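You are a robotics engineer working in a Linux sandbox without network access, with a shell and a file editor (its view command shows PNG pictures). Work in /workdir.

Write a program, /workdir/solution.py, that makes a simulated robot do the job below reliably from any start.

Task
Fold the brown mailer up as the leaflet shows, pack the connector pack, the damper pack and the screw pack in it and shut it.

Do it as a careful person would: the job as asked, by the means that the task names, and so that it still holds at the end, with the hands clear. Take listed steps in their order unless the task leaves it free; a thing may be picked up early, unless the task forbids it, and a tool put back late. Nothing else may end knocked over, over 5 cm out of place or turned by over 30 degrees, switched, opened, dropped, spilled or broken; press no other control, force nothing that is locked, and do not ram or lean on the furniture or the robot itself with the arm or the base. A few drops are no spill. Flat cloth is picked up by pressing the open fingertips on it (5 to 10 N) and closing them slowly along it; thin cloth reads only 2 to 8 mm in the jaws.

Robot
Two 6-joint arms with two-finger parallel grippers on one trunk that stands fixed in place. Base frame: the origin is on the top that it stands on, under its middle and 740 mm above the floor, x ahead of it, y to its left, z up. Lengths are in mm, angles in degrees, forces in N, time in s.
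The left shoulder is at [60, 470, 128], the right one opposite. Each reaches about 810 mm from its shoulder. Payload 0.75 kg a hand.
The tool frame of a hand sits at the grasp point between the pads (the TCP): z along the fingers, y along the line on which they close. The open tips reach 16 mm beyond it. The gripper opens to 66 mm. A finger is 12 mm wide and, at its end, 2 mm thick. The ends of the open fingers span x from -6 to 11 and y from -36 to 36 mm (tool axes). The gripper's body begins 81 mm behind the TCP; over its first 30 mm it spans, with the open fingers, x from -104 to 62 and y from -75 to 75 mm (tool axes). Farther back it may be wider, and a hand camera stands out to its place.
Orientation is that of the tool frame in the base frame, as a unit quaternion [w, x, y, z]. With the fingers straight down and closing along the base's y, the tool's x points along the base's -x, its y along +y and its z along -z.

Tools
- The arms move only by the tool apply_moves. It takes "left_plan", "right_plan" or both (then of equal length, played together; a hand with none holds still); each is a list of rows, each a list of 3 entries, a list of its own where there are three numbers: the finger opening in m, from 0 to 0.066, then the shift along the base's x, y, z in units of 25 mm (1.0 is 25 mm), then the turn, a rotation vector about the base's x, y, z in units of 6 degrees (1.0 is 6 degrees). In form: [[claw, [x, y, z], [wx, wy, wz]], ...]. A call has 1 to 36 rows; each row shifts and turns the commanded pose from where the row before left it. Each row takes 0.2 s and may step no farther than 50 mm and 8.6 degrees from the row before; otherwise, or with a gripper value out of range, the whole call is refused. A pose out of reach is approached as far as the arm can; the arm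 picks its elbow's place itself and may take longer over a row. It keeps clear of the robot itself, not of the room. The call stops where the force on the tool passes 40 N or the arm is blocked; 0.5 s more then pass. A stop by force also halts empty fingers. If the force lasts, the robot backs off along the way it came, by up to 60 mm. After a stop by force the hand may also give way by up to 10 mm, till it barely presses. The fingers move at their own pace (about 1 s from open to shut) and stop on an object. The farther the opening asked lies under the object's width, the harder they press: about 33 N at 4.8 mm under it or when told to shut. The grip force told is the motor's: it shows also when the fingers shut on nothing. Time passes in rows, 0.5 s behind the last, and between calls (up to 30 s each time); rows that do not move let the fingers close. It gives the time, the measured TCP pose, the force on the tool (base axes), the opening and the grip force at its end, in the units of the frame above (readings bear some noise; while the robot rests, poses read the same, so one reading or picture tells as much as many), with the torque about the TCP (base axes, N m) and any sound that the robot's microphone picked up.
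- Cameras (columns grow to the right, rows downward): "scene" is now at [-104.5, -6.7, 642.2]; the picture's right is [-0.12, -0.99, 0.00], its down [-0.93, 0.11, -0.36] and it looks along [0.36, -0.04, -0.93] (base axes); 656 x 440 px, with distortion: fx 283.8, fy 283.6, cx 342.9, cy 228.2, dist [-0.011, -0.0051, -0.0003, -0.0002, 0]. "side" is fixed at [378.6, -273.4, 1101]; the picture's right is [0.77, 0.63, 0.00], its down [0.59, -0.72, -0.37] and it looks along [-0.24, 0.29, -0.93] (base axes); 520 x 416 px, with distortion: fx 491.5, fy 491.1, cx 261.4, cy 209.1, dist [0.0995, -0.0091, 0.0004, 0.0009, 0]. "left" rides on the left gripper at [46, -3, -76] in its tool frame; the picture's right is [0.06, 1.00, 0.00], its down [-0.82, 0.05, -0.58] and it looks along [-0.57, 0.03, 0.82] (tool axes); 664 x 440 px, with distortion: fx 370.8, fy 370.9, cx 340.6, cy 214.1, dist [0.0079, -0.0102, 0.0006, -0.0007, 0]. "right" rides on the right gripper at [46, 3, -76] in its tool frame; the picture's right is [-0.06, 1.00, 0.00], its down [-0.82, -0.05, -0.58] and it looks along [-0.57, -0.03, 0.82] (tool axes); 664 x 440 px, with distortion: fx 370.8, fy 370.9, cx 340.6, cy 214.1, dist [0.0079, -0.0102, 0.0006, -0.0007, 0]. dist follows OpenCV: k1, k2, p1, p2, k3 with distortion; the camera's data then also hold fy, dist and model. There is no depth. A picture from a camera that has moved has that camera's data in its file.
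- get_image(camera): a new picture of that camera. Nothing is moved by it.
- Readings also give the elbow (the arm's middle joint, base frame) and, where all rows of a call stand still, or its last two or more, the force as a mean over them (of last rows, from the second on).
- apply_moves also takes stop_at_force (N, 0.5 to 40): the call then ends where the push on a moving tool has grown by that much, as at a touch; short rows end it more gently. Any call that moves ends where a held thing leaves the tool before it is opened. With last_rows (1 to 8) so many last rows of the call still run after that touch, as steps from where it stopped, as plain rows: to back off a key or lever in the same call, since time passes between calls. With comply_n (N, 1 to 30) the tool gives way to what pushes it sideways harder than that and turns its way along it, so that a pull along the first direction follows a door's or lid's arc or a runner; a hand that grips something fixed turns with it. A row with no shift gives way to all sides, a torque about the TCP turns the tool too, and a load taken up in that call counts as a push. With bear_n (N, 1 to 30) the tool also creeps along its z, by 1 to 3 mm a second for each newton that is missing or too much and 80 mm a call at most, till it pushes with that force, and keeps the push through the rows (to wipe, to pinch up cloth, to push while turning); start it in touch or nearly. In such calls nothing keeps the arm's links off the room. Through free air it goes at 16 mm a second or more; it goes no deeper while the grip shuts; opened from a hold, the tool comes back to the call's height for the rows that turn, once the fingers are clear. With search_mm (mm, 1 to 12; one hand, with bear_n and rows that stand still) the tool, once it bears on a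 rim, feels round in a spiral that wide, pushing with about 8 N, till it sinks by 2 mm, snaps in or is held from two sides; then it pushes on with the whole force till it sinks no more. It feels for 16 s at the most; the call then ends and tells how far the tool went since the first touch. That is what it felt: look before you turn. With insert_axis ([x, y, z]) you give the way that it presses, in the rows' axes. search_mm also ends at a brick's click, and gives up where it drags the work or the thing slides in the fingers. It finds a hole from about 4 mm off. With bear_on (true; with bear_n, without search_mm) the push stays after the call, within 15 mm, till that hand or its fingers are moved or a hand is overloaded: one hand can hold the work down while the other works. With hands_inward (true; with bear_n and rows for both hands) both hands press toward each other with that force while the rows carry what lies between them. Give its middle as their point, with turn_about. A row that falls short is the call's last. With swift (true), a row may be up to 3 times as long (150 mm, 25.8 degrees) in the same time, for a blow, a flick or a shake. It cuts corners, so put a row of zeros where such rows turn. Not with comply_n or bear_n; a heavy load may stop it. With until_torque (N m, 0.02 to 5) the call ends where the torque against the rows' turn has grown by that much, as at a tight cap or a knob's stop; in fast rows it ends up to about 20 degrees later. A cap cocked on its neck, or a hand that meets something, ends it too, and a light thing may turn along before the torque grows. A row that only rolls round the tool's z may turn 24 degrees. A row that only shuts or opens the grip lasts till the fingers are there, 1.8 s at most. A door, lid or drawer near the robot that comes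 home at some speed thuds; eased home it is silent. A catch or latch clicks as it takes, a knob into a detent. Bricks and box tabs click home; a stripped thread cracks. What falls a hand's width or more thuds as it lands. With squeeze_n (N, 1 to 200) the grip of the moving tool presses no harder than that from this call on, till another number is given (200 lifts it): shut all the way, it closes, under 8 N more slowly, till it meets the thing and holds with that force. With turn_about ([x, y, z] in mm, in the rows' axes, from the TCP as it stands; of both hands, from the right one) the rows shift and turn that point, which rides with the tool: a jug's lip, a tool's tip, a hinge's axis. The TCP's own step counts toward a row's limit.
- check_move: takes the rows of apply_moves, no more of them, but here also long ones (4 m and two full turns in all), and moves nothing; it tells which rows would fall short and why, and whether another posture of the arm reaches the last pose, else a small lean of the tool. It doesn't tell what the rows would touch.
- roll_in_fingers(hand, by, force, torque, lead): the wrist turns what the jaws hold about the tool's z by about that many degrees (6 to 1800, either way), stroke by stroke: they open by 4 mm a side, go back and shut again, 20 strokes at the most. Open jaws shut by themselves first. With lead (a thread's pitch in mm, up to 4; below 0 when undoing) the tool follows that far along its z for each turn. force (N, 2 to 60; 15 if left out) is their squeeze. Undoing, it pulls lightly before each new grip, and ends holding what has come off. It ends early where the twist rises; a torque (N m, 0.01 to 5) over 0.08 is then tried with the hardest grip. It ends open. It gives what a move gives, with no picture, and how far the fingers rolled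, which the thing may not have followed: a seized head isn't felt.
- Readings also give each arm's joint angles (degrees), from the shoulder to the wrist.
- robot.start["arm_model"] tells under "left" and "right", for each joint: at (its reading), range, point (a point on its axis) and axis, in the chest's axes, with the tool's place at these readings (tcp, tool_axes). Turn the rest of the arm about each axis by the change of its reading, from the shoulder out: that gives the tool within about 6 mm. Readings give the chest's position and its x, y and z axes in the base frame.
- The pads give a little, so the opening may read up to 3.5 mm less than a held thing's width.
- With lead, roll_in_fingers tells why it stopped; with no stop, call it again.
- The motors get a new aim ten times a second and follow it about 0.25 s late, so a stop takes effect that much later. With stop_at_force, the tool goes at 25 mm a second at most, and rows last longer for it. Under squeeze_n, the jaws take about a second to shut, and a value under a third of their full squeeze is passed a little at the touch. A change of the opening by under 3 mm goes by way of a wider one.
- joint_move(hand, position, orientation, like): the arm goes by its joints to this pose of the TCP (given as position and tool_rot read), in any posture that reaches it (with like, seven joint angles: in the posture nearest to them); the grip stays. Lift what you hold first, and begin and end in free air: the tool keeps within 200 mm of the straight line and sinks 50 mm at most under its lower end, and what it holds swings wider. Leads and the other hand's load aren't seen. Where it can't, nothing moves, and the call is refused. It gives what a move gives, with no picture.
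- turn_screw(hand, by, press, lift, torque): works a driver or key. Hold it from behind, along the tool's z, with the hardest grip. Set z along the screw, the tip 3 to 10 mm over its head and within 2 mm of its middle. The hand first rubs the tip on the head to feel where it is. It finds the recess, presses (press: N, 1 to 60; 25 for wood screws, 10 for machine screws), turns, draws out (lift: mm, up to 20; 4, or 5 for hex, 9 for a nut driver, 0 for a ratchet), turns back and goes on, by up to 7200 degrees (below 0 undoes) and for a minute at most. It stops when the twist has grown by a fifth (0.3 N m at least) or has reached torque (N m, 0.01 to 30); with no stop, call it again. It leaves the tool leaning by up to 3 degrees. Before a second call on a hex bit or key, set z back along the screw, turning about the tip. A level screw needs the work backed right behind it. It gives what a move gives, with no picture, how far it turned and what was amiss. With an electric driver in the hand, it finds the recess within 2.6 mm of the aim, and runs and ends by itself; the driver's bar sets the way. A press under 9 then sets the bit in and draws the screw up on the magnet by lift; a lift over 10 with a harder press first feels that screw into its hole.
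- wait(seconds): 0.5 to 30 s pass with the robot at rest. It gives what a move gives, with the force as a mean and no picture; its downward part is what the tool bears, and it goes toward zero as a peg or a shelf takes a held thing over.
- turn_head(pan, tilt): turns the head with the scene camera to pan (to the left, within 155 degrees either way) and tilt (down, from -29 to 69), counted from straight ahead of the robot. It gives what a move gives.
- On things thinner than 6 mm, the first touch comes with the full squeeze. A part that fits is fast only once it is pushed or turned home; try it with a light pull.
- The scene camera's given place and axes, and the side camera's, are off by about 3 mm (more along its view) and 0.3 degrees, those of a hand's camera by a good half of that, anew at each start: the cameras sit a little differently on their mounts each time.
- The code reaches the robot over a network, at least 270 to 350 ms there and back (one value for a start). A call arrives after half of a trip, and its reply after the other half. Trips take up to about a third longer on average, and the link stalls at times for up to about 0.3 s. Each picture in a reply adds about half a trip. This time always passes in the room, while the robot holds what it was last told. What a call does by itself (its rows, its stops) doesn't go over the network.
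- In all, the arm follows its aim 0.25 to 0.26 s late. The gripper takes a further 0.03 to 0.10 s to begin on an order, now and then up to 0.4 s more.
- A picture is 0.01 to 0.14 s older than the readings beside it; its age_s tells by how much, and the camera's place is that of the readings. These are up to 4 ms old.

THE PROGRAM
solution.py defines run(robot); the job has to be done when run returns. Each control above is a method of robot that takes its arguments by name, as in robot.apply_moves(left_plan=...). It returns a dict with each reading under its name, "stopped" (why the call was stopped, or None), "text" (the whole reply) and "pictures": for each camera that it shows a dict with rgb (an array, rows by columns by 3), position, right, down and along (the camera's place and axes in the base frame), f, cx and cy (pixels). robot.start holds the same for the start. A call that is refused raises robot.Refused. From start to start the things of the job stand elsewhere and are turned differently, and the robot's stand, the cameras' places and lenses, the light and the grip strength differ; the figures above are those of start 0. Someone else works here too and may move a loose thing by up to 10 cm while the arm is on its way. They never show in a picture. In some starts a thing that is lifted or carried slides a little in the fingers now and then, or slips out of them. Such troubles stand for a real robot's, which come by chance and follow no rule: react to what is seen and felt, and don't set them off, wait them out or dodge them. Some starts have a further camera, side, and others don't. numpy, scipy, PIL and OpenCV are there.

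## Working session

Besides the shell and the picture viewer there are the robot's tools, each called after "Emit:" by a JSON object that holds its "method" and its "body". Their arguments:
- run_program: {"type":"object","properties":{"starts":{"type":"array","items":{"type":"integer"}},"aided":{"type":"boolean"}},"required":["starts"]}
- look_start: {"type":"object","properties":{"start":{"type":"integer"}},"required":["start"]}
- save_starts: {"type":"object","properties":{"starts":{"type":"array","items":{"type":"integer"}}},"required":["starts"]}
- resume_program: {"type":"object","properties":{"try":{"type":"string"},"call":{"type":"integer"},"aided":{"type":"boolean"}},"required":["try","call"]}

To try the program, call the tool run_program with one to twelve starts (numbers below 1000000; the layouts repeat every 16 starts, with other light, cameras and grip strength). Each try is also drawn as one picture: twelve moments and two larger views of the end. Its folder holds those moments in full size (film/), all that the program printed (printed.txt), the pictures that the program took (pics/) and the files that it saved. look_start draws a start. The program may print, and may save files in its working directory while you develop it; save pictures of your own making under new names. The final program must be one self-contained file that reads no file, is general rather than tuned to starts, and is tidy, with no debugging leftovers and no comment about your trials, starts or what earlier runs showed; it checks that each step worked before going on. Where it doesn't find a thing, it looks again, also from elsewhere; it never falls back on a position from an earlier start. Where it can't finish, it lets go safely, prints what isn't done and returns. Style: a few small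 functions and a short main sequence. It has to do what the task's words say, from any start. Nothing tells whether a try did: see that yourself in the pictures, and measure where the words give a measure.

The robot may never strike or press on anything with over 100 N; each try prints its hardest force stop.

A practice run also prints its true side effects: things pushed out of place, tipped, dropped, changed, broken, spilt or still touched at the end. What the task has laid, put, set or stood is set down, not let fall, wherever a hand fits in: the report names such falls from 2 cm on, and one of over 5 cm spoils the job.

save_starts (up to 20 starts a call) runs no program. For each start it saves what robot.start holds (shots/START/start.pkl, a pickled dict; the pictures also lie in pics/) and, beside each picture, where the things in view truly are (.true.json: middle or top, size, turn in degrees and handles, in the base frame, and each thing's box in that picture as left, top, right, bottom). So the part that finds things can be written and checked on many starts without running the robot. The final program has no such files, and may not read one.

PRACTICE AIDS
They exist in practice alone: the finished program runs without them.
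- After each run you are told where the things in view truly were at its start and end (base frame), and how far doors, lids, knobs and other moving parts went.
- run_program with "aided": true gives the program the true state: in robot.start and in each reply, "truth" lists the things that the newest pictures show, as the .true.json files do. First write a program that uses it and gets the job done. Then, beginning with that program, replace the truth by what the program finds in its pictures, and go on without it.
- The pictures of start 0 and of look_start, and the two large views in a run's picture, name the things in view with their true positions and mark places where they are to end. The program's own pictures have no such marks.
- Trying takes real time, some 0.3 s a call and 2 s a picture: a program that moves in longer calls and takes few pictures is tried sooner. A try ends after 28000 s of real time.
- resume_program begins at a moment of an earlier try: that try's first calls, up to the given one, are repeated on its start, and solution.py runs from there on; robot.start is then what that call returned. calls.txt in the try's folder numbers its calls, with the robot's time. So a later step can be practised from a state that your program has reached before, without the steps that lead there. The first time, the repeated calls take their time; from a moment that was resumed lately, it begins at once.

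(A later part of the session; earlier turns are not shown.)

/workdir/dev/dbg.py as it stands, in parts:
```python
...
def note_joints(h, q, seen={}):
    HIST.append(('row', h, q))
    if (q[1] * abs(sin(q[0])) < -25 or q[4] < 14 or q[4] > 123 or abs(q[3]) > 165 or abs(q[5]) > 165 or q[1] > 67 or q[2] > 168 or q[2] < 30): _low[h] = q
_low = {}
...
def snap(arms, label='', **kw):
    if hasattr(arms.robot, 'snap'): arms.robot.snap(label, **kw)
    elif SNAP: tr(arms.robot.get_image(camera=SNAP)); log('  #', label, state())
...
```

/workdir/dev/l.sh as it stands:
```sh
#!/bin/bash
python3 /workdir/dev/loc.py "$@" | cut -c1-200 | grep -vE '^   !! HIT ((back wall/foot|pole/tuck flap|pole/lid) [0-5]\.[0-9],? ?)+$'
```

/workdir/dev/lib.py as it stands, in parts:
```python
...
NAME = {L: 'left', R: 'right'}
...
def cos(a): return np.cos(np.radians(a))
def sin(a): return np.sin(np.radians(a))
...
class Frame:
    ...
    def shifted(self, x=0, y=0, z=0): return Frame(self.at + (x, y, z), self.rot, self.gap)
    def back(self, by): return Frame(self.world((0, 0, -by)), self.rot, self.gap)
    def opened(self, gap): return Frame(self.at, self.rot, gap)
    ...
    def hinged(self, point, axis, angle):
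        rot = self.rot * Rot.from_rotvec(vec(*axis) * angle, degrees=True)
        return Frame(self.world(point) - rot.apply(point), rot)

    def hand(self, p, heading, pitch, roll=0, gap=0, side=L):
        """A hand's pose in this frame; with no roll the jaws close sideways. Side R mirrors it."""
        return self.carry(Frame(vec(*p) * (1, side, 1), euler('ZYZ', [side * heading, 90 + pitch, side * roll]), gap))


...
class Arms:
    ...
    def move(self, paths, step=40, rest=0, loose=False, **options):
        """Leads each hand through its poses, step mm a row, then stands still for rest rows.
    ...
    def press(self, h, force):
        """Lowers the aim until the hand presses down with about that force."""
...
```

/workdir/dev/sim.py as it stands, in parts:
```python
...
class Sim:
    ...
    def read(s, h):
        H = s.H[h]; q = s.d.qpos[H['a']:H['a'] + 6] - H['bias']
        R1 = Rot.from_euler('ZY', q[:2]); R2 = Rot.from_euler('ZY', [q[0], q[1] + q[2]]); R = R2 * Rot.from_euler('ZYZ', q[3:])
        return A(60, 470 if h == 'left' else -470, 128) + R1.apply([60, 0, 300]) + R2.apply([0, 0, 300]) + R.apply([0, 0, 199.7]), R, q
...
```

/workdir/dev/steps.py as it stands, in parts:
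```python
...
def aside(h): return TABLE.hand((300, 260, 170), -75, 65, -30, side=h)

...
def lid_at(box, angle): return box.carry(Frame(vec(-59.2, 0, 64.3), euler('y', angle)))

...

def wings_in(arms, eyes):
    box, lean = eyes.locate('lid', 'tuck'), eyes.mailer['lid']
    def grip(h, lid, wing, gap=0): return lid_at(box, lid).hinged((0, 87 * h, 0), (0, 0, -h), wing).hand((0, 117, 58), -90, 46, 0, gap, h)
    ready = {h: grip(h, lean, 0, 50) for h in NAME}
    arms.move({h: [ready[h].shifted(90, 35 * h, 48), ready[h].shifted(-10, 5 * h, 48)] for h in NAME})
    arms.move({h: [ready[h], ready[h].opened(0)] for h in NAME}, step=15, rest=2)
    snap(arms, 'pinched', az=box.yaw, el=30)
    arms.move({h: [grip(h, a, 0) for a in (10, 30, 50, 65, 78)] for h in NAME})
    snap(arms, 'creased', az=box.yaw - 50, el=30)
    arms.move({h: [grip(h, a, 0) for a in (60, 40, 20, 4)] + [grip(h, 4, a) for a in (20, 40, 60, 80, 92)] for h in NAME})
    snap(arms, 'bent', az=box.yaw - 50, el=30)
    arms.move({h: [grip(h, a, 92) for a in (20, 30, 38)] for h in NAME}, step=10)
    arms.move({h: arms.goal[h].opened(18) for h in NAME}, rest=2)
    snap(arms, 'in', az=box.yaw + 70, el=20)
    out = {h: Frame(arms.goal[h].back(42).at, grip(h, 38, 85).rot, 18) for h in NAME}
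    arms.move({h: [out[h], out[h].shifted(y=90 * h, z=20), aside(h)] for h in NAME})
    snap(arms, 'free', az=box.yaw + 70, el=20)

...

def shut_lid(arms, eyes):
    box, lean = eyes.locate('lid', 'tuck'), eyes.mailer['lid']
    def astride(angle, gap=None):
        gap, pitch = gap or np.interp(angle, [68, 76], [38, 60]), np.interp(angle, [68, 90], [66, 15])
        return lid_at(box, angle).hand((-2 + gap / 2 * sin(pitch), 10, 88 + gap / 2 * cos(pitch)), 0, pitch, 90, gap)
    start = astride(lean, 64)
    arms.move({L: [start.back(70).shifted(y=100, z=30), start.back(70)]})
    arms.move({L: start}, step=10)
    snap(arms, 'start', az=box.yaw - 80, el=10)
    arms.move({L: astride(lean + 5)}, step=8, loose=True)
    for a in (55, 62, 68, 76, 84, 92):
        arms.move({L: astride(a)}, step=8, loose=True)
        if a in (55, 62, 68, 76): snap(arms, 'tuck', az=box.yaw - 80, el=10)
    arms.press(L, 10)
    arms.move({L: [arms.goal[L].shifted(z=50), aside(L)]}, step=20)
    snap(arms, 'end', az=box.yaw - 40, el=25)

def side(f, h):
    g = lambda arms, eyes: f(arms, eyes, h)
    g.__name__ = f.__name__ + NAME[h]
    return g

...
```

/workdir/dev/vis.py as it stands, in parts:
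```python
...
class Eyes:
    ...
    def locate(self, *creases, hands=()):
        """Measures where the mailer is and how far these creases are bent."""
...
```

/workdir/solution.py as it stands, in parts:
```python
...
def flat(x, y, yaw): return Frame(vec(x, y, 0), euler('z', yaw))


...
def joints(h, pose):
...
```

```bash
cd /workdir/dev; cat sim.py loc.py crop.py; cat ../runs/031_start6/log.txt | cut -c1-220
```

```text
"""Own rough model of the robot and the mailer, for planning."""
import numpy as np, mujoco, cv2, time
from scipy.spatial.transform import Rotation as Rot
from scipy.spatial import ConvexHull
np.set_printoptions(precision=1, suppress=True, linewidth=200)
A = lambda *v: np.array(v, float)
S = lambda v: ' '.join('%.6g' % x for x in np.ravel(v))
def rect(x0, x1, y0, y1): return [(x0, y0), (x1, y0), (x1, y1), (x0, y1)]
def panels():
    P = {'base': (None, (0, 0), None, 0, rect(-59.2, 59.2, -98.2, 98.2)),
         'front wall': ('base', (59.2, 0), (0, -1, 0), 190, rect(59.2, 121.5, -95, 95)),
         'back wall': ('base', (-59.2, 0), (0, 1, 0), 190, rect(-122, -59.2, -95, 95)),
         'lid': ('back wall', (-122, 0), (0, 1, 0), 174, rect(-235, -122, -87, 87)),
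         'tuck flap': ('lid', (-235, 0), (0, 1, 0), 162, [(-235, -81), (-235, 81), (-272, 81), (-285, 75), (-291, 62), (-291, -62), (-285, -75), (-272, -81)])}
    for n, s in (('left', -1), ('right', 1)):
        M = lambda pts: [(x, y * s) for x, y in pts]
        ear = [(63, 98), (119, 98), (118, 124), (104, 149), (63, 149)]
        P[n + ' front ear'] = ('front wall', (90, 95 * s), (s, 0, 0), 58, M(ear))
        P[n + ' back ear'] = ('back wall', (-90, 95 * s), (s, 0, 0), 58, M([(-x, y) for x, y in ear]))
        P[n + ' outer wall'] = ('base', (0, 98.2 * s), (s, 0, 0), 118, M(rect(-60, 60, 98.2, 161.4)))
        P[n + ' wall top'] = (n + ' outer wall', (0, 161.4 * s), (s, 0, 0), 112, M(rect(-56, 56, 161.4, 168.2)))
        P[n + ' inner wall'] = (n + ' wall top', (0, 168.2 * s), (s, 0, 0), 112, M([(-56, 168.2), (56, 168.2), (53, 228.5), (-53, 228.5)]))
        P[n + ' lid wing'] = ('lid', (-180, 87 * s), (s, 0, 0), 104, M([(-125, 87), (-126, 97), (-135, 113), (-172, 140), (-210, 140), (-229, 87)]))
    return P
def boxv(x0, x1, y0, y1, z0, z1): return np.array([(x, y, z) for x in (x0, x1) for y in (y0, y1) for z in (z0, z1)], float)
FINGER = np.array([(x, y, 16) for x in (-2, 10) for y in (0, 1.8)] + [(x, y, 0) for x in (-6, 13) for y in (0.2, 7)] + [(x, y, -39) for x in (-20, 27) for y in (4, 25)] + [(x, y, z) for x in (-24, 30) for y in (6, 26) for z in (-49, -78)], float)
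HAND = {'rail': boxv(-20, 26, -75, 75, -105, -78), 'lump': boxv(-104, -20, -26, 26, -135, -82), 'cam': boxv(26, 62, -20, 20, -104, -72), 'motor': boxv(-25, 25, -35, 35, -205, -105)}
PACKS = {'screw pack': ((60, 40, 20), (.85, .7, .1)), 'connector pack': ((70, 52, 32), (.1, .4, .15)), 'damper pack': ((90, 28, 22), (.1, .2, .5))}
def ik(h, p, R, q0=None):
    w = p - R.apply([0, 0, 199.7]) - A(60, 470 if h == 'left' else -470, 128)
    az = np.arctan2(w[1], w[0]); r = np.hypot(w[0], w[1]); d = np.linalg.norm(w)
    if d > 605: return None, 'far'
    up = np.arctan2(r, w[2]) - np.arccos((305.9**2 + d * d - 300**2) / (2 * 305.9 * d))
    el = np.pi - np.arccos((305.9**2 + 300**2 - d * d) / (2 * 305.9 * 300))
    a, b, c = (Rot.from_euler('ZY', [az, up + el]).inv() * R).as_euler('ZYZ')
    wr = lambda x: (x + np.pi) % (2 * np.pi) - np.pi
    o = np.arctan2(60, 300); best = None
    for v in (A(a, b, c), A(wr(a + np.pi), -b, wr(c + np.pi))):
        if q0 is not None: v = q0[3:] + wr(v - q0[3:])
        q = np.r_[az, up - o, el + o, v]
        if best is None or (q0 is not None and abs(q - q0).sum() < abs(best - q0).sum()): best = q
    D = np.degrees(best)
    bad = (D < A(-175, -104, 2, -175, -105, -175)) | (D > A(175, 70, 178, 175, 126, 175))
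    return best, ('limit %s' % D if bad.any() else None)
def sag(q):
    _, a, b, c, d, _ = (q + np.eye(7, 6) * .01745).T; cos, sin = np.cos, np.sin
    height = 486 * cos(a) - 97 * sin(a) + (351 + 100 * cos(d)) * cos(a + b) - 100 * sin(a + b) * sin(d) * cos(c)
    return np.radians((height[6] - height[:6]) * (0, .092, .068, .266, .139, 0))
class Refused(Exception): pass
class Sim:
    Refused = Refused
    def __init__(s, box=(165, -93, -15), board=(127, 284, 85), edge=335, angles={}, seed=0, err=0., mu=.6, plast=.48, out=print):
        s.rng = np.random.default_rng(seed); s.out = out; s.plast = plast; s.edge = edge
        s.shapes = {}; assets = []
        def geom(name, v, rgb, extra='', box=False):
            v = np.asarray(v, float); s.shapes[name] = (v, rgb)
            if box: return '<geom name="%s" type="box" pos="%s" size="%s" %s/>' % (name, S((v.min(0) + v.max(0)) / 2000), S(np.ptp(v, axis=0) / 2000), extra)
            assets.append('<mesh name="%s" vertex="%s"/>' % (name, S(v / 1000)))
            return '<geom name="%s" type="mesh" mesh="%s" %s/>' % (name, name, extra)
        s.P = P = panels()
        def panel(n):
            par, o, ax, L, pts = P[n]; v = np.array([(x - o[0], y - o[1], z) for x, y in pts for z in (-1.5, 1.5)])
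            isbox = len(pts) == 4 and 'inner' not in n
            g = geom(n, v, (.75, .55, .33), 'density="165" friction="%g .002 .0001"' % mu, isbox) + ''.join(panel(c) for c in P if P[c][0] == n)
            if par is None: return '<body name="base" pos="%s" euler="0 0 %g"><freejoint/>%s</body>' % (S(A(box[0], box[1], 1.5) / 1000), np.radians(box[2]), g)
            return '<body name="%s" pos="%s"><joint name="%s" axis="%s" armature="2e-5" damping="%g" frictionloss="%g" solreffriction=".004 1" solimpfriction=".999 .9999 .001" range="-3 %g"/>%s</body>' % (n, S(A(o[0] - P[par][1][0], o[1] - P[par][1][1], 0) / 1000), n, S(ax), L * 1e-4, L * 1e-4, 1.83 if 'inner' in n or 'top' in n else 3.1, g)
        W = panel('base') + geom('table', boxv(-450, edge, -640, 640, -25, 0), (.3, .42, .52), 'friction=".5"', True)
        ring = lambda r, z, c=(0, 0): [(c[0] + r * np.cos(a), c[1] + r * np.sin(a), z) for a in np.arange(8) * np.pi / 4]
        W += geom('foot', ring(49, 5) + ring(49, 50), (.3, .3, .3)) + geom('neck', ring(33, 50) + ring(28, 110, (-10, 0)), (.2, .2, .2)) + geom('pole', ring(20, 50) + ring(20, 560, (-95, 0)), (.35, .35, .42))
        W += '<body name="parts board" pos="%s" euler="0 0 %g"><freejoint/>%s</body>' % (S(A(board[0], board[1], 6) / 1000), np.radians(board[2]), geom('parts board', boxv(-70, 70, -120, 120, -6, 6), (.7, .5, .28), 'mass=".25"', True))
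        for i, (n, (sz, col)) in enumerate(PACKS.items()):
            a = np.radians(board[2]); c = A(board[0] + (i - 1) * 79 * np.sin(a), board[1] - (i - 1) * 79 * np.cos(a), 12 + sz[2] / 2); e = A(*sz) / 2
            W += '<body name="%s" pos="%s" euler="0 0 %g"><freejoint/>%s</body>' % (n, S(c / 1000), a, geom(n, boxv(-e[0], e[0], -e[1], e[1], -e[2], e[2]), col, 'mass=".05"', True))
        act = ''; dark = (.16, .16, .16); eq = ''
        for h, y in (('left', 470), ('right', -470)):
            W += geom(h + ' plate', ring(100, 0, (60, y)) + ring(100, 20, (60, y)), dark)
            ct = 'contype="%d" conaffinity="%d" mass=".15" friction="1 .005 .0001"' % ((2, 5) if h == 'left' else (4, 3))
            J = lambda i, ax, d, ar, f: '<joint name="%s%d" axis="%s" damping="%g" armature="%g" frictionloss="%g"/>' % (h, i, ax, d, ar, f)
            B = lambda n, p: '<body name="%s %s" pos="%s" gravcomp="1">' % (h, n, p)
            G = lambda n, v, box=True, e='': geom(h + ' ' + n, v, dark, ct + e, box)
            W += B('b1', S([.06, y / 1000, .128])) + J(0, '0 0 1', 5.76, .1, .15) + J(1, '0 1 0', 20, .395, 2.35) + G('upper', boxv(-20, 20, -45, 45, 0, 320))
            W += B('b2', '.06 0 .3') + J(2, '0 1 0', 18.5, .383, 1.7) + J(3, '0 0 1', 4, .14, .25) + G('fore', boxv(-20, 20, -28, 28, 0, 290))
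            W += B('b3', '0 0 .3') + J(4, '0 1 0', 4, .02, .25) + J(5, '0 0 1', .9, .01, .05) + '<inertial pos="0 0 .1" mass=".1" diaginertia="1e-4 1e-4 1e-4"/>' + B('tool', '0 0 .1997')
            W += ''.join(G(n, v) for n, v in HAND.items())
            for k, sg in enumerate((1, -1)):
                W += B('f%d' % k, '0 0 0') + '<joint name="%sf%d" type="slide" axis="0 %d 0" armature=".25" damping="60"/>' % (h, k, sg) + G('finger%d' % k, FINGER * A(1, sg, 1), False, ' condim="4"') + '</body>'
            W += '</body>' * 4
            eq += '<joint joint1="%sf0" joint2="%sf1" solref=".004 1"/>' % (h, h)
            act += ''.join('<position joint="%s%d" kp="%g"/>' % (h, i, k) for i, k in enumerate((55, 265, 227, 50, 50, 10.4))) + '<position joint="%sf0" kp="27500" forcerange="-66 66"/>' % h
        xml = '<mujoco><compiler angle="radian"/><option timestep=".002" cone="elliptic" impratio="100" integrator="implicitfast"/><default><geom solref=".005 1" solimp=".97 .995 .001"/></default><asset>%s</asset><worldbody>%s</worldbody><equality>%s</equality><actuator>%s</actuator></mujoco>' % (''.join(assets), W, eq, act)
        s.m = m = mujoco.MjModel.from_xml_string(xml); s.d = d = mujoco.MjData(m)
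        s.names = [n for n in P if n != 'base']
        s.cj = np.array([m.joint(n).id for n in s.names]); s.cq = m.jnt_qposadr[s.cj]
        s.My = np.array([P[n][3] * 7e-4 for n in s.names]); s.rest = np.zeros(len(s.cj)); s.el = np.full(len(s.cj), 8.); s.locked = set()
        for n, a in angles.items():
            i = s.names.index(n); d.qpos[s.cq[i]] = np.radians(a); s.rest[i] = a * .87; s.el[i] = 8 + abs(s.rest[i]) * (1 / plast - 1)
        s.H = {}
        for k, (h, p) in enumerate((('left', A(315, 483, 230)), ('right', A(395, -469, 203)))):
            R = Rot.from_euler('y', 180, degrees=True); q = ik(h, p, R)[0]; a = m.joint(h + '0').qposadr[0]
            bias = np.radians(s.rng.normal(size=6) * A(.25, .25, .3, 1, .8, 2)) * err
            d.qpos[a:a + 6] = q + bias + sag(q); d.qpos[a + 6:a + 8] = .033; d.ctrl[7 * k:7 * k + 7] = np.r_[q + bias + sag(q), .033]
            s.H[h] = dict(p=p, R=R, q=q, g=.066, a=a, v=m.joint(h + '0').dofadr[0], c=7 * k, bias=bias)
        s.faces = {}
        for n, (v, rgb) in s.shapes.items():
            hull = ConvexHull(v); F = []
            for e in np.unique(np.round(hull.equations, 4), axis=0):
                p = v[abs(v @ e[:3] + e[3]) < .12]; c = p.mean(0); u = p[0] - c; w = np.cross(e[:3], u)
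                F.append((p[np.argsort(np.arctan2((p - c) @ w, (p - c) @ u))], e[:3]))
            s.faces[n] = F
        s.film = []; s.hits = {}; s.sounds = []; s.head = (0, 63)
        s.run(.3); s.start = s.reply()
    def crease(s):
        th = np.degrees(s.d.qpos[s.cq]); x = th - s.rest
        flow = np.sign(x) * np.maximum(abs(x) - np.where(x * s.rest >= 0, 8 + abs(s.rest) * (1 / s.plast - 1), 8 + .25 * abs(s.rest)), 0) * s.plast
        s.rest += flow; s.el = np.maximum(s.el, 8 + abs(s.rest) * (1 / s.plast - 1))
        k = s.My / np.radians(s.el); ref = np.radians(s.rest)
        for side in ('left', 'right'):
            i = s.names.index(side + ' outer wall')
            if side not in s.locked and th[i + 1] + th[i + 2] > 160:
                b = s.d.body('base'); w = s.d.body(side + ' inner wall'); sg = 1 if side == 'right' else -1
                e = b.xmat.reshape(3, 3).T @ (w.xpos + w.xmat.reshape(3, 3) @ A(0, sg * .0628, 0) - b.xpos) * 1000
                if abs(e[1]) > 89.5 and e[2] < 2: s.locked.add(side); s.sounds.append('click')
            if side in s.locked: k[i:i + 3] = 2; ref[i:i + 3] = np.pi / 2
        s.m.jnt_stiffness[s.cj] = k; s.m.qpos_spring[s.cq] = ref
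    def run(s, T):
        m, d = s.m, s.d; f = np.zeros(6)
        for i in range(int(round(T / .02))):
            for H in s.H.values():
                c = H['c']; d.ctrl[c:c + 6] += (H['q'] + sag(H['q']) + H['bias'] - d.ctrl[c:c + 6]) * .17
                d.ctrl[c + 6] += np.clip((H['g'] / 2 if H['g'] > 0 else -.0024) - d.ctrl[c + 6], -.0007, .0007)
            s.crease(); mujoco.mj_step(m, d, 10)
        for i in range(d.ncon):
            g = d.contact.geom[i]
            if max(m.geom_contype[g]) > 1 or any(m.geom(j).name in ('foot', 'pole') for j in g) or sorted(m.geom(j).name in s.P for j in g) == [0, 1] and any(m.geom(j).name in ['parts board', *PACKS] for j in g):
                mujoco.mj_contactForce(m, d, i, f); k = tuple(sorted((m.geom(j).name for j in g), key=lambda n: -m.geom(n).contype[0]))
                s.hits[k] = max(s.hits.get(k, 0), f[0])
    def read(s, h):
        H = s.H[h]; q = s.d.qpos[H['a']:H['a'] + 6] - H['bias']
        R1 = Rot.from_euler('ZY', q[:2]); R2 = Rot.from_euler('ZY', [q[0], q[1] + q[2]]); R = R2 * Rot.from_euler('ZYZ', q[3:])
        return A(60, 470 if h == 'left' else -470, 128) + R1.apply([60, 0, 300]) + R2.apply([0, 0, 300]) + R.apply([0, 0, 199.7]), R, q
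    def force(s, h):
        H = s.H[h]; jp = np.zeros((3, s.m.nv)); jr = jp.copy(); mujoco.mj_jacBody(s.m, s.d, jp, jr, s.m.body(h + ' tool').id); v = slice(H['v'], H['v'] + 6)
        tau = np.clip(s.d.qfrc_actuator[v], -s.m.dof_frictionloss[v], s.m.dof_frictionloss[v]) * A(2.5, .3, .3, .3, .3, .3); mujoco.mj_rnePostConstraint(s.m, s.d)
        F = sum(s.d.cfrc_ext[s.m.body(h + ' ' + n).id, 3:] for n in ('tool', 'f0', 'f1', 'b2'))
        return F - np.linalg.lstsq(np.vstack([jp[:, v], jr[:, v]]).T, tau, rcond=.02)[0][:3] + s.rng.normal(size=3) * .4
    def truth(s):
        T = []
        for n in ['base', 'parts board'] + list(PACKS):
            b = s.d.body(n); R = b.xmat.reshape(3, 3)
            T.append(dict(name='brown mailer' if n == 'base' else n, centre=list(np.round(b.xpos * 1000).tolist()), yaw=round(np.degrees(np.arctan2(R[1, 0], R[0, 0]))) + 90. * (n == 'base'), tilt=round(np.degrees(np.arccos(min(1, R[2, 2]))))))
        return T + [dict(name='brown mailer ' + n, now=round(float(np.degrees(a)), 1)) for n, a in zip(s.names, s.d.qpos[s.cq])]
    def reply(s, stopped=None, note=''):
        r = dict(clock=s.d.time, stopped=stopped, truth=s.truth(), pictures={})
        for h, H in s.H.items():
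            p, R, q = s.read(h); r[h + '_position'] = p.tolist(); r[h + '_tool_rot'] = np.roll(R.as_quat(), 1).tolist(); r[h + '_wrist_force'] = s.force(h).tolist()
            r[h + '_finger_gap'] = round(max(0, float(s.d.qpos[H['a'] + 6]) * 2000), 1); r[h + '_joint angles'] = np.insert(np.degrees(q) * (A(-1, 1, 1, -1, 1, -1) if h == 'left' else 1), 2, 0).tolist()
        bad = ['%s/%s %.1f' % (*k, v) for k, v in s.hits.items() if v > (.05 if 'left ' in k[0] or 'right ' in k[0] else 6) and ('finger' not in k[0] or 'finger' in k[1] or k[1] not in s.P and k[1] not in PACKS)]
        r['text'] = '\n'.join(['clock'] + [x for x in (stopped, note, 'HIT ' + ', '.join(bad) if bad else '', 'sound: a click' if s.sounds else '') if x]); s.hits = {}; s.sounds = []
        return r
    def apply_moves(s, left_plan=None, right_plan=None, stop_at_force=None, squeeze_n=None, swift=False, bear_n=None):
        plans = {h: p for h, p in (('left', left_plan), ('right', right_plan)) if p}; s.run(.2); stopped = None; note = ''
        N = len(next(iter(plans.values()))); F0 = {h: s.force(h) for h in plans}; k = 3 if swift else 1
        if N > 36 or any(np.linalg.norm(r[1]) > 2.001 * k or np.linalg.norm(r[2]) * 6 > (24 if np.linalg.norm(r[1]) < .01 else 8.6 * k) for p in plans.values() for r in p): raise Refused('row')
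        if squeeze_n:
            for h in plans: s.m.actuator_forcerange[s.H[h]['c'] + 6, 0] = -2 * min(squeeze_n, 33)
        for i in range(N):
            st = {h: (s.H[h]['p'], s.H[h]['R']) for h in plans}
            n = max(2, int(np.ceil(max(np.linalg.norm(p[i][1]) for p in plans.values()) * 10))) if stop_at_force else 2
            for j in range(1, n + 1):
                slow = 1
                for h, p in plans.items():
                    if bear_n:
                        z = s.H[h]['R'].apply([0, 0, 1]); st[h] = (st[h][0] + z * np.clip((bear_n + 2 + s.force(h) @ z) * .2, -4, 1.6), st[h][1])
                    H = s.H[h]; P = st[h][0] + A(*p[i][1]) * 25 * j / n; R = Rot.from_rotvec(A(*p[i][2]) * 6 * j / n, degrees=True) * st[h][1]
                    q, why = ik(h, P, R, H['q'])
                    if why: note = '%s row %d out of reach: %s' % (h, i, why); break
                    slow = max(slow, abs(q - H['q']).max() / .2)
                    if slow > 3: s.hits[(h + ' wrist', 'flip')] = slow
                    H.update(p=P, R=R, q=q, g=p[i][0])
                s.run(.1 * slow)
                for h in plans:
                    F = s.force(h)
                    if np.linalg.norm(F) > 40 or stop_at_force and np.linalg.norm(plans[h][i][1]) > 0 and -(F - F0[h]) @ A(*plans[h][i][1]) / np.linalg.norm(plans[h][i][1]) > stop_at_force + 4:
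                        stopped = 'force on %s %s' % (h, F)
                        if np.linalg.norm(F) > 40: p, R, q = s.read(h); s.H[h].update(p=p, R=R, q=q)
                if stopped or note: break
            if stopped or note: break
        s.run(.5); r = s.reply(stopped, note); s.run(.16); return r
    def wait(s, seconds): s.run(seconds + .3); return s.reply()
    def turn_head(s, pan, tilt): s.head = pan, tilt; return s.reply()
    def get_image(s, camera): return dict(pictures={camera: None}, truth=s.truth())
    def render(s, pos, right, down, along, f, w, h):
        img = np.full((h, w, 3), 90, np.uint8); Z = np.zeros((h, w), np.float32); C = np.array([right, down, along]); light = A(.3, .45, .84)
        for n, F in s.faces.items():
            b = s.m.geom(n).bodyid[0]; R = s.d.xmat[b].reshape(3, 3); o = s.d.xpos[b] * 1000; rgb = A(*s.shapes[n][1])
            for p, nl in F:
                q = (p @ R.T + o - pos) @ C.T; nw = R @ nl; nc = C @ nw; k = q[0] @ nc
                if k >= -1e-6 or q[:, 2].max() < 20: continue
                if q[:, 2].min() < 20:
                    Q = []
                    for a, c in zip(q, np.roll(q, -1, 0)):
                        if a[2] >= 20: Q.append(a)
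                        if (a[2] >= 20) != (c[2] >= 20): Q.append(a + (c - a) * (20 - a[2]) / (c[2] - a[2]))
                    q = np.array(Q)
                uv = q[:, :2] / q[:, 2:] * f + (w / 2, h / 2); x0, y0 = np.clip(uv.min(0) - 1, 0, (w, h)).astype(int); x1, y1 = np.clip(uv.max(0) + 2, 0, (w, h)).astype(int)
                if x1 <= x0 or y1 <= y0: continue
                M = np.zeros((y1 - y0, x1 - x0), np.uint8); pp = np.round((uv - (x0, y0)) * 16).astype(np.int32); cv2.fillConvexPoly(M, pp, 1, 8, 4); cv2.polylines(M, [pp], True, 2, 1, 8, 4)
                iz = (nc[0] * (np.arange(x0, x1) - w / 2)[None] / f + nc[1] * (np.arange(y0, y1) - h / 2)[:, None] / f + nc[2]) / k; iz = np.minimum(iz, 1 / q[:, 2].min())
                ok = (M > 0) & (iz > Z[y0:y1, x0:x1]); Z[y0:y1, x0:x1][ok] = iz[ok]
                col = (rgb * (1.25 if n in s.P and nl[2] > .5 else 1) + .12 * (rgb[0] < .2)) * (.72 + .28 * nw @ light) * 255
                img[y0:y1, x0:x1][ok] = np.clip(col * np.where(M[ok] == 2, .6, 1)[:, None], 0, 255)
        return img
    def snap(s, label='', az=-20, el=25, dist=620, at=(0, 0, 55)):
        b = s.d.body('base'); c = b.xpos * 1000 + at; a, e = np.radians([az, el]); v = -A(np.cos(a) * np.cos(e), np.sin(a) * np.cos(e), np.sin(e)); r = np.cross(v, [0, 0, 1]); r /= np.linalg.norm(r)
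        im = s.render(c - v * dist, r, np.cross(v, r), v, 480, 400, 300); cv2.putText(im, '%s %.0fs' % (label, s.d.time), (3, 14), 0, .45, (255, 255, 0)); s.film.append(im)
    def save(s, path='m0.png', cols=3):
        F = s.film + [np.zeros_like(s.film[0])] * (-len(s.film) % cols)
        cv2.imwrite(path, np.vstack([np.hstack(F[i:i + cols]) for i in range(0, len(F), cols)])[:, :, ::-1])
"""loc.py first last [key=value...]: run steps locally; the state before each step is cached"""
import sys, os, pickle, copy, traceback; os.chdir('/workdir/dev'); sys.path.insert(0, '.')
from sim import Sim
exec(''.join(open(n + '.py').read() for n in ('lib', 'dbg', 'vis', 'steps')))
log = print
class Eyes(Eyes):
    edge = 335
    def locate(s, *a, **k): B = true_box(); s.mailer = dict(true_angles(), place=vec(*B.at[:2], B.yaw)); return B
a, b = int(sys.argv[1]), int(sys.argv[2]); kw = eval('dict(%s)' % ','.join(sys.argv[3:])); cols = kw.pop('cols', 3)
if 'n' in kw: kw = dict(pickle.load(open('layouts.pkl', 'rb'))[kw.pop('n')], **kw)
if a <= 1 or kw: sim = Sim(**kw); arms = Arms(sim)
else: arms = pickle.load(open('/tmp/st%d.pkl' % a, 'rb')); sim = arms.robot; sim.film = []
tr(arms.now); eyes = Eyes(arms); eyes.edge = sim.edge; eyes.locate()
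try:
    for i in range(max(a, 1), min(b + 1, len(STEPS))):
        print('==', i, getattr(STEPS[i], '__name__', ''), state(True)); STEPS[i](arms, eyes); pickle.dump(arms, open('/tmp/st%d.pkl' % (i + 1), 'wb'))
except Trouble as e: print('TROUBLE', e); sim.snap('trouble'); sim.snap('trouble', az=-100, el=50)
print('== end', state(True))
if sim.film: sim.save('/workdir/m0.png', cols)
"""crop.py cols scale files: side pictures cropped round the work place"""
import sys, json, cv2, numpy as np
cols, sc = int(sys.argv[1]), float(sys.argv[2]); ims = []
for f in sys.argv[3:]:
    im = cv2.imread(f); j = json.load(open(f[:-4] + '.json'))
    if 'side' in f or 'scene' in f:
        p = np.array([j['right'], j['down'], j['along']]) @ (np.array(eval(__import__("os").environ.get("AT", "[200,-50,70]"))) - j['position']); c = p[:2] / p[2] * j['f'] + (j['cx'], j['cy']); w = int(520 * j['f'] / p[2])
        im = cv2.getRectSubPix(im, (w, w * 3 // 4), tuple(c))
    im = cv2.resize(im, (int(400 * sc), int(300 * sc)), interpolation=cv2.INTER_CUBIC); cv2.putText(im, f.split('/')[-1][:-4], (3, 14), 0, .45, (0, 255, 255)); ims.append(im)
if ims:
    ims += [0 * ims[0]] * (-len(ims) % cols); cv2.imwrite('/workdir/m0.png', np.vstack([np.hstack(ims[i:i + cols]) for i in range(0, len(ims), cols)]))
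== 15 wings_in call 194 Lbe=90 Lfe=90 Liw=89 Low=90 Lwt=90 Rbe=90 Rfe=90 Riw=98 Row=90 Rwt=82 bw=90 fw=87 lid=-13 tf=59 box=122,-7,2/-1/0
  see 0 [120.2  -8.5  -0.5] err [-0.8 -1.5  0.5] lid -11(-13) tf 49(59) q 0.94
   !! joints {1: array([-94.6, -26.3, 133.8,  21.6,  31.5, -11.4]), -1: array([106.1, -26.3, 134.6, -37. ,  35.4,  36.8])}
408 l(-84 119 170) e(-1 0 1) r1 F(1 1 0) g50 r(-79 -124 168) e(1 1 -1) r0 F(0 -2 -1) g50 | box=121,-7,2/-1/0
412 l(-70 116 120) e(1 0 -1) r0 F(0 3 5) g2 r(-71 -118 118) e(2 0 -3) r0 F(1 -4 3) g2 | box=121,-7,2/0/0
  # pinched 
417 l(-38 85 128) e(0 0 1) r1 F(-1 3 -1) g2 r(-37 -87 127) e(2 0 0) r1 F(-2 -3 -1) g2 | Llw=91 Rlw=91 box=117,-7,3/0/1
  # bent box=117,-8,3/0/1
419 l(-27 85 124) e(0 1 2) r0 F(-1 4 0) g2 r(-24 -87 123) e(2 1 1) r0 F(-1 -4 0) g2 | lid=-1 box=118,-7,3/-1/2
420 l(-17 85 118) e(0 0 2) r1 F(-2 4 1) g2 r(-16 -86 117) e(3 0 0) r1 F(-1 -2 0) g2 | lid=9 box=118,-8,3/0/2
421 l(-9 86 110) e(0 0 2) r0 F(-2 2 1) g2 r(-8 -86 109) e(2 0 0) r1 F(-2 -3 1) g2 | lid=19
422 l(-2 85 101) e(-1 0 2) r1 F(-2 3 2) g2 r(-1 -86 100) e(2 0 0) r1 F(-2 -2 1) g2 | lid=28
423 l(1 85 96) e(-1 0 2) r1 F(-1 4 3) g2 r(2 -86 94) e(2 0 0) r1 F(-2 -4 0) g2 | lid=34
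  # in 
430 l(134 271 170) e(0 0 0) r0 F(3 -1 0) g0 r(144 -248 169) e(1 0 -1) r0 F(2 1 1) g0 | Llw=51 Rlw=52 box=161,-9,2/-1/0
== 16 shut_lid call 207 Lbe=90 Lfe=90 Liw=89 Llw=51 Low=90 Lwt=90 Rbe=90 Rfe=90 Riw=98 Rlw=52 Row=90 Rwt=82 bw=90 fw=87 lid=34 tf=59 box=161,-9,2/-1/0
  see 1 [164.1 -10.9  -0.6] err [ 3.1 -1.9  0.4] lid 13(34) tf 47(59) q 0.96
434 l(-23 11 227) e(-2 3 2) r0 F(0 5 -3) g64 | lid=13
437 l(-8 7 155) e(-1 -1 -2) r0 F(0 -4 3) g64 | lid=16 tf=91
  # start 
438 l(-14 8 152) e(0 -1 1) r0 F(0 -2 4) g38 | Riw=96 Rwt=84 tf=111 box=162,-9,2/-1/0
442 l(-17 4 116) e(-8 -4 9) r1 F(-2 2 5) g37 | Liw=84 Llw=48 Lwt=95 Riw=84 Rlw=50 Rwt=95 lid=24 tf=143 box=201,-9,2/-2/0
  # tuck tf=133 box=201,-10,2/-2/0
   !! stopped in row 2 (left hand): the held thing left the tool; the commanded pose is now the measured one
444 l(-24 4 108) e(-14 -5 12) r2 F(0 1 3) g42 | Rlw=48 box=206,-11,2/-2/0
TROUBLE a move was cut short
  #  
== end call 216 Lbe=90 Lfe=90 Liw=84 Llw=47 Low=90 Lwt=95 Rbe=90 Rfe=90 Riw=84 Rlw=48 Row=90 Rwt=95 bw=91 fw=87 lid=24 tf=133 box=206,-11,2/-2/0
```

View /workdir/m1.png

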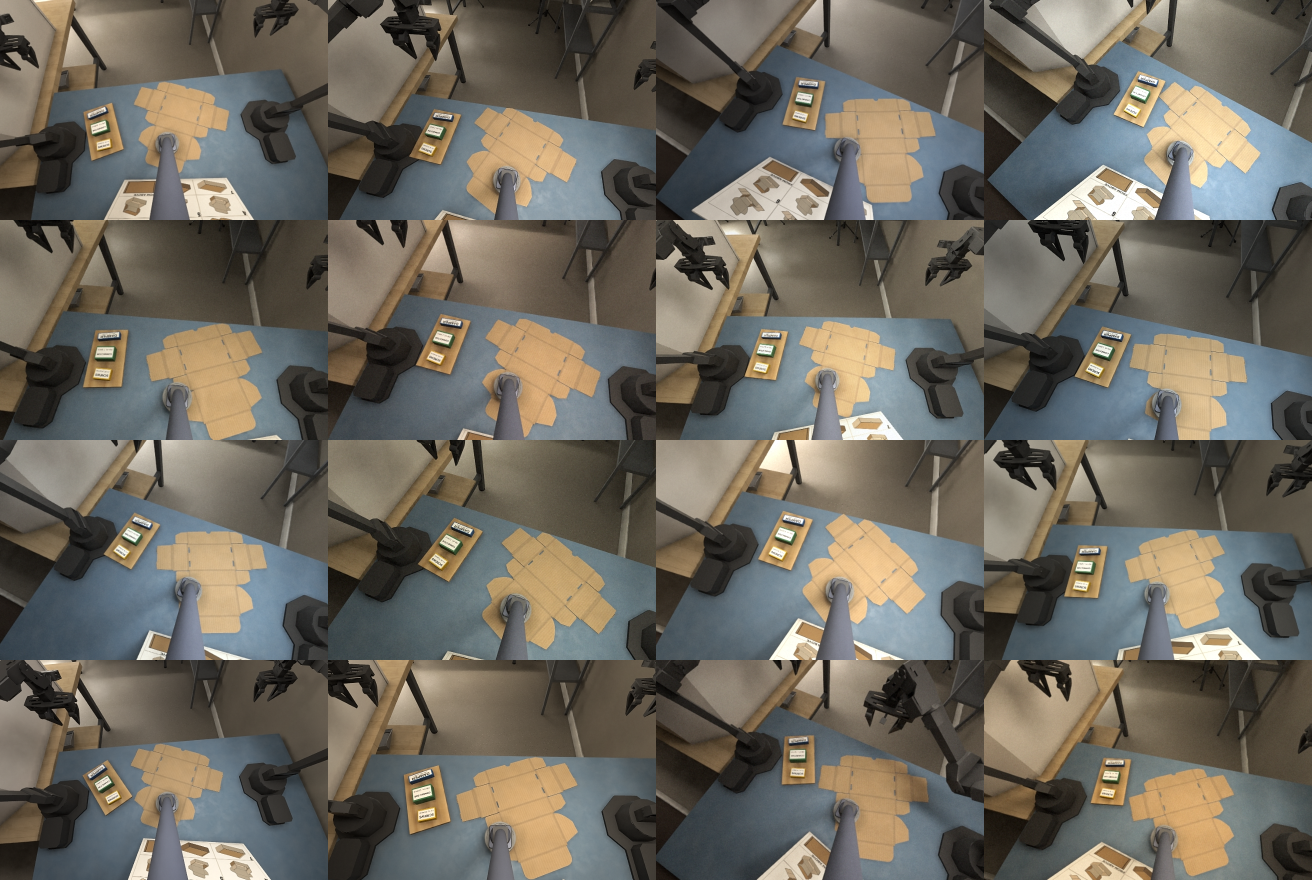

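```bash
cd /workdir/dev; python3 - <<'EOF'
import re
s = open('steps.py').read()
a = s.index('def wings_in'); b = s.index('PACKS = ')
s = s[:a] + '''def wings_in(arms, eyes):
    box, lean = eyes.locate('lid', 'tuck'), eyes.mailer['lid']
    def grip(h, lid, wing, gap=0): return lid_at(box, lid).hinged((0, 87 * h, 0), (0, 0, -h), wing).hand((0, 117, 58), -90, 46, 0, gap, h)
    ready = {h: grip(h, lean, 0, 50) for h in NAME}
    arms.move({h: [ready[h].shifted(90, 35 * h, 48), ready[h].shifted(-10, 5 * h, 48)] for h in NAME})
    arms.move({h: [ready[h], ready[h].opened(0)] for h in NAME}, step=15, rest=2)
    arms.move({h: [grip(h, lean, a) for a in (20, 40, 60, 80, 92)] for h in NAME})
    arms.move({h: [grip(h, a, 92) for a in (0, 10, 20, 30, 38)] for h in NAME}, step=10)
    snap(arms, 'in', az=box.yaw + 70, el=20)

def leave_wing(arms, h):
    free = arms.goal[h].opened(18)
    arms.move({h: free}, rest=2)
    arms.move({h: [free.back(42), free.back(42).shifted(y=110 * h, z=20), aside(h)]})

''' + s[b:]
a = s.index('def shut_lid'); b = s.index('def side(f')
s = s[:a] + '''def shut_lid(arms, eyes):
    box = eyes.box
    def astride(angle):
        gap, pitch = np.interp(angle, [38, 44, 50, 68, 76], [64, 64, 38, 38, 60]), np.interp(angle, [38, 44, 68, 90], [42, 66, 66, 15])
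        return lid_at(box, angle).hand((-2 + gap / 2 * sin(pitch), 10, 88 + gap / 2 * cos(pitch)), 0, pitch, 90, gap)
    leave_wing(arms, L)
    start = astride(38)
    arms.move({L: [start.back(70).shifted(y=100, z=30), start.back(70)]})
    arms.move({L: start}, step=10)
    snap(arms, 'start', az=box.yaw + 80, el=10)
    leave_wing(arms, R)
    snap(arms, 'left', az=box.yaw - 80, el=10)
    for a in (44, 50, 55, 62, 68, 76, 84, 92):
        arms.move({L: astride(a)}, step=8, loose=True)
        if a in (50, 55, 62, 68, 76): snap(arms, 'tuck', az=box.yaw - 80, el=10)
    arms.press(L, 10)
    arms.move({L: [arms.goal[L].shifted(z=50), aside(L)]}, step=20)
    snap(arms, 'end', az=box.yaw - 40, el=25)

''' + s[b:]
open('steps.py', 'w').write(s)
d = open('dbg.py').read()
d = d.replace("if (q[1] * abs(sin(q[0])) < -25 or", "if (h == L and q[1] * abs(sin(q[0])) < -27 or")
open('dbg.py', 'w').write(d)
EOF
ls -la /tmp/st1[3-7].pkl; ./l.sh 15 16
```

```text
-rw-r--r-- 1 agent agent 1436634 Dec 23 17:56 /tmp/st13.pkl
-rw-r--r-- 1 agent agent 1069438 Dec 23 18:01 /tmp/st14.pkl
-rw-r--r-- 1 agent agent 2149740 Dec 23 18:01 /tmp/st15.pkl
-rw-r--r-- 1 agent agent 1795226 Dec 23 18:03 /tmp/st16.pkl
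-rw-r--r-- 1 agent agent 3962766 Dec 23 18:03 /tmp/st17.pkl
== 15 wings_in Lbe=90 Lfe=90 Liw=90 Low=89 Lwt=90 Rbe=90 Rfe=90 Riw=90 Row=90 Rwt=90 bw=83 fw=83 lid=-21 tf=51 box=123,-2,1/0/0
   !! joints {1: array([-94.6, -29.2, 137.9,  34.6,  32.2, -18.7])}
316 l(-90 122 166) e(0 0 0) r0 F(3 3 0) g50 r(-90 -122 166) e(0 0 0) r0 F(5 -3 0) g50 | 
319 l(-87 121 117) e(1 1 -1) r1 F(-1 2 3) g0 r(-90 -115 117) e(2 -1 -1) r1 F(1 -1 3) g0 | lid=-16 box=133,-3,1/1/0
   !! force on right [ -4.9 -42.7  12.9]
320 l(-85 125 113) e(-25 38 -17) r89 F(3 -19 4) g0 r(-85 -123 113) e(-24 -38 -16) r89 F(4 20 4) g0 | Llw=2 Rlw=2 box=131,-3,1/0/0
TROUBLE force on right [ -4.9 -42.7  12.9]
== end Lbe=90 Lfe=90 Liw=90 Llw=2 Low=90 Lwt=90 Rbe=90 Rfe=90 Riw=90 Rlw=2 Row=90 Rwt=90 bw=84 fw=83 lid=-16 tf=51 box=131,-3,1/0/0
```

```bash
cd /workdir/dev; cat > /tmp/q.py <<'EOF'
import sys, os; os.chdir('/workdir/dev')
exec(''.join(open(n + '.py').read() for n in ('lib', 'dbg', 'vis', 'steps')))
for bx, lean in ((123,-21),(120,-11),(150,-11),(150, 0)):
    box = flat(bx, -5, 0)
    def grip(h, lid, wing, gap=0): return lid_at(box, lid).hinged((0, 87 * h, 0), (0, 0, -h), wing).hand((0, 117, 58), -90, 46, 0, gap, h)
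    print(bx, lean)
    for l, a in [(lean, a) for a in (0, 20, 40, 60, 80, 92)] + [(20, 92), (38, 92)]:
        print(l, a, joints(L, grip(L, l, a)), joints(R, grip(R, l, a)))
EOF
python3 /tmp/q.py; grep -n "def wings_in" -A14 ../runs/031_start6/solution.py 2>/dev/null || ls ../runs/031_start6
```

```text
123 -21
-21 0 [-109.2  -16.1  140.    63.    32.   -59.2] [110.1 -18.  141.6 -62.7  32.7  59.4]
-21 20 [-94.4 -19.  137.6  13.6  21.4  12.5] [ 94.6 -21.1 139.3 -13.8  21.8 -12.3]
-21 40 [-82.6 -14.6 129.6 -22.7  35.8  68.7] [ 82.3 -16.5 131.3  22.9  36.  -69. ]
-21 60 [-76.9  -5.9 117.7 -27.4  54.5  90.5] [ 76.5  -7.6 119.7  27.5  54.5 -91.1]
-21 80 [-76.    4.5 103.8 -24.8  71.9 103.2] [  75.6    2.8  106.    24.9   71.6 -103.8]
-21 92 [-76.9  11.   94.8 -22.2  81.8 109.5] [  76.6    9.2   97.3   22.2   81.2 -110.1]
20 92 [-58.3  30.4  89.5 -50.2 102.  133. ] [  57.6   29.    92.    49.6  101.8 -134.2]
38 92 [-55.   42.   86.1 -59.3 112.1 138.2] [  54.3   40.8   88.6   58.3  111.9 -139.6]
120 -11
-11 0 [-100.8  -19.2  140.3   44.9   22.1  -43. ] [101.4 -21.3 142.  -44.8  22.7  43.2]
-11 20 [-85.1 -19.  137.6 -23.2  22.6  47.4] [ 84.9 -21.1 139.3  23.2  23.  -47.5]
-11 40 [-74.2 -12.3 129.2 -40.4  42.1  84.7] [ 73.6 -14.1 131.   40.5  42.5 -85.3]
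-11 60 [-69.8  -2.6 117.2 -38.9  60.3 100.7] [  69.2   -4.3  119.1   39.    60.4 -101.4]
-11 80 [-69.9   7.8 103.2 -34.   76.5 111.2] [  69.4    6.2  105.4   34.    76.3 -112. ]
-11 92 [-71.3  14.1  94.2 -30.6  85.6 116.7] [  70.9   12.4   96.7   30.5   85.2 -117.5]
20 92 [-58.6  30.1  90.  -50.4 101.7 132.9] [  57.9   28.7   92.5   49.8  101.4 -134.2]
38 92 [-55.3  41.7  86.7 -59.5 111.8 138.3] [  54.6   40.5   89.2   58.5  111.6 -139.7]
150 -11
-11 0 [-92.8 -20.  140.9  34.1  17.8 -27.2] [ 93.  -22.1 142.6 -33.6  18.2  26.8]
-11 20 [-77.5 -18.1 136.8 -32.9  25.6  61.9] [ 77.  -20.1 138.5  33.1  26.2 -62.5]
-11 40 [-68.1 -10.5 127.4 -41.9  45.7  90.6] [ 67.3 -12.2 129.1  42.   46.1 -91.4]
-11 60 [-64.9  -0.6 114.8 -38.6  63.3 104.3] [  64.2   -2.2  116.7   38.7   63.5 -105.1]
-11 80 [-65.8   9.8 100.4 -33.1  79.2 114.1] [  65.2    8.2  102.6   33.1   79.  -114.9]
-11 92 [-67.5  16.   91.4 -29.6  88.2 119.4] [  67.    14.3   93.9   29.5   87.8 -120.3]
20 92 [-55.5  32.9  85.1 -48.8 105.2 133. ] [  54.8   31.5   87.6   48.2  104.9 -134.3]
38 92 [-52.4  44.5  81.  -58.3 115.2 136.9] [  51.7   43.2   83.6   57.2  115.  -138.4]
150 0
0 0 [-81.7 -20.  140.1 -19.8  17.2  25. ] [ 81.3 -22.1 141.7  20.2  17.7 -25.6]
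0 20 [-67.6 -14.7 135.4 -52.7  36.1  80. ] [ 66.7 -16.5 137.1  52.7  36.8 -80.6]
0 40 [-60.2  -5.3 125.7 -52.6  55.2  99.7] [  59.2   -6.8  127.4   52.5   55.7 -100.5]
0 60 [-58.4   5.2 112.9 -47.2  71.2 111.3] [  57.6    3.7  114.8   47.    71.5 -112.2]
0 80 [-60.1  15.4  98.4 -40.9  85.7 120.4] [  59.4   13.9  100.6   40.7   85.6 -121.3]
0 92 [-62.2  21.3  89.3 -37.2  94.  125.5] [  61.6   19.7   91.8   36.9   93.6 -126.5]
20 92 [-55.5  32.9  85.1 -48.8 105.2 133. ] [  54.8   31.5   87.6   48.2  104.9 -134.3]
38 92 [-52.4  44.5  81.  -58.3 115.2 136.9] [  51.7   43.2   83.6   57.2  115.  -138.4]
614:def wings_in(arms, eyes):
615-    box, lean = eyes.locate('lid', 'tuck'), eyes.mailer['lid']
616-    def grip(h, lid, wing, gap=0): return lid_at(box, lid).hinged((0, 87 * h, 0), (0, 0, -h), wing).hand((0, 117, 58), -90, 46, 0, gap, h)
617-    ready = {h: grip(h, lean, 0, 50) for h in NAME}
618-    arms.move({h: [ready[h].shifted(90, 35 * h, 48), ready[h].shifted(-10, 5 * h, 48)] for h in NAME})
619-    arms.move({h: [ready[h], ready[h].opened(0)] for h in NAME}, step=15, rest=2)
620-    snap(arms, 'pinched', az=box.yaw, el=30)
621-    arms.move({h: [grip(h, lean, a) for a in (20, 40, 60, 80, 92)] for h in NAME})
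622-    snap(arms, 'bent', az=box.yaw - 50, el=30)
623-    for a in (0, 10, 20, 30, 36):
624-        arms.move({h: grip(h, a, 92) for h in NAME}, step=10)
625-    snap(arms, 'in', az=box.yaw + 70, el=20)
626-    out = {h: Frame(arms.goal[h].back(42).at, grip(h, 36, 80).rot, 20) for h in NAME}
627-    arms.move({h: [arms.goal[h].opened(16), out[h], out[h].shifted(y=90 * h, z=20), aside(h)] for h in NAME})
628-
```

```bash
cd /workdir/dev; python3 - <<'EOF'
s = open('steps.py').read()
s = s.replace("arms.move({h: [ready[h], ready[h].opened(0)] for h in NAME}, step=15, rest=2)\n    arms.move({h: [grip(h, lean, a) for a in (20, 40, 60, 80, 92)] for h in NAME})",
 "arms.move({h: [ready[h], ready[h].opened(5)] for h in NAME}, step=15, rest=2)\n    arms.move({h: [grip(h, lean, a, 5 * (a < 50)) for a in (5, 10, 15, 20, 30, 45, 50, 70, 92)] for h in NAME})")
open('steps.py', 'w').write(s)
EOF
./l.sh 15 16
```

```text
== 15 wings_in Lbe=90 Lfe=90 Liw=90 Low=89 Lwt=90 Rbe=90 Rfe=90 Riw=90 Row=90 Rwt=90 bw=83 fw=83 lid=-21 tf=51 box=123,-2,1/0/0
   !! joints {1: array([-94.6, -29.2, 137.9,  34.6,  32.2, -18.7])}
316 l(-90 122 166) e(0 0 0) r0 F(3 3 0) g50 r(-90 -122 166) e(0 0 0) r0 F(5 -3 0) g50 | 
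319 l(-86 121 116) e(-1 1 -2) r0 F(-2 1 2) g5 r(-89 -114 116) e(1 -1 -2) r0 F(1 -1 2) g5 | bw=85 lid=-19 box=130,-4,1/1/0
323 l(-55 86 129) e(2 0 0) r1 F(2 2 -3) g2 r(-61 -86 129) e(-1 -1 -1) r0 F(-4 -3 0) g2 | Llw=92 Rlw=90 lid=-15 box=129,-1,2/1/0
326 l(-1 84 90) e(2 0 -1) r0 F(-3 5 -1) g2 r(-5 -88 94) e(1 0 2) r0 F(-4 -5 3) g2 | bw=88 lid=40 box=127,-0,2/1/1
== 16 shut_lid Lbe=90 Lfe=90 Liw=90 Llw=92 Low=90 Lwt=90 Rbe=90 Rfe=90 Riw=90 Rlw=91 Row=90 Rwt=90 bw=88 fw=83 lid=40 tf=51 box=127,-0,2/1/1
328 l(-1 85 91) e(2 0 -1) r0 F(-1 2 1) g18 | Llw=87 box=127,-1,2/1/0
334 l(203 235 170) e(0 0 0) r0 F(3 -3 1) g0 | Rlw=87 box=118,8,7/5/3
337 l(18 -1 209) e(0 0 0) r0 F(1 7 -3) g64 | bw=90 box=118,7,7/5/3
339 l(27 2 142) e(0 0 1) r0 F(-1 -2 2) g64 | Rlw=89 tf=61 box=121,5,4/3/2
341 r(-1 -89 91) e(1 2 0) r1 F(0 0 0) g18 | Rlw=87 box=121,3,1/3/0
347 r(161 -160 170) e(0 0 0) r0 F(3 3 1) g0 | Rlw=85 lid=31 box=139,-100,1/0/0
348 l(15 108 118) e(0 0 0) r0 F(-1 -1 2) g64 | 
350 l(8 109 113) e(0 1 -1) r0 F(-1 1 1) g38 | Llw=85
351 l(12 108 107) e(0 0 0) r0 F(-3 6 -1) g38 | 
352 l(13 108 97) e(-4 0 2) r1 F(-5 6 1) g38 | 
354 l(16 108 88) e(-4 0 2) r1 F(-4 5 1) g38 | lid=37 tf=66
355 l(27 109 79) e(-7 1 8) r1 F(0 0 7) g60 | Llw=87 tf=61 box=140,-100,1/0/0
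356 l(46 110 69) e(8 2 5) r1 F(4 -1 5) g60 | Rlw=87 lid=41
358 l(59 111 60) e(15 3 5) r1 F(3 0 2) g60 | bw=88 lid=50 box=138,-101,1/1/0
359 l(60 112 56) e(14 2 7) r1 F(3 2 7) g60 | lid=54 box=137,-102,1/1/0
360 l(60 112 51) e(15 3 5) r1 F(3 1 6) g60 | bw=85 lid=58
361 l(60 112 48) e(15 3 4) r1 F(4 2 7) g60 | bw=83 lid=61
362 l(61 112 45) e(15 3 4) r1 F(5 1 6) g60 | box=136,-102,1/1/0
363 l(62 112 42) e(15 3 4) r1 F(5 1 6) g60 | lid=64 box=135,-102,1/1/0
364 l(64 111 41) e(15 2 5) r2 F(5 1 11) g60 | box=135,-102,1/2/0
369 l(194 349 170) e(0 0 0) r0 F(2 -3 1) g0 | lid=56 tf=59 box=131,-102,1/4/0
== end Lbe=90 Lfe=90 Liw=90 Llw=88 Low=89 Lwt=90 Rbe=90 Rfe=90 Riw=90 Rlw=88 Row=89 Rwt=90 bw=83 fw=83 lid=56 tf=59 box=131,-102,1/4/0
```

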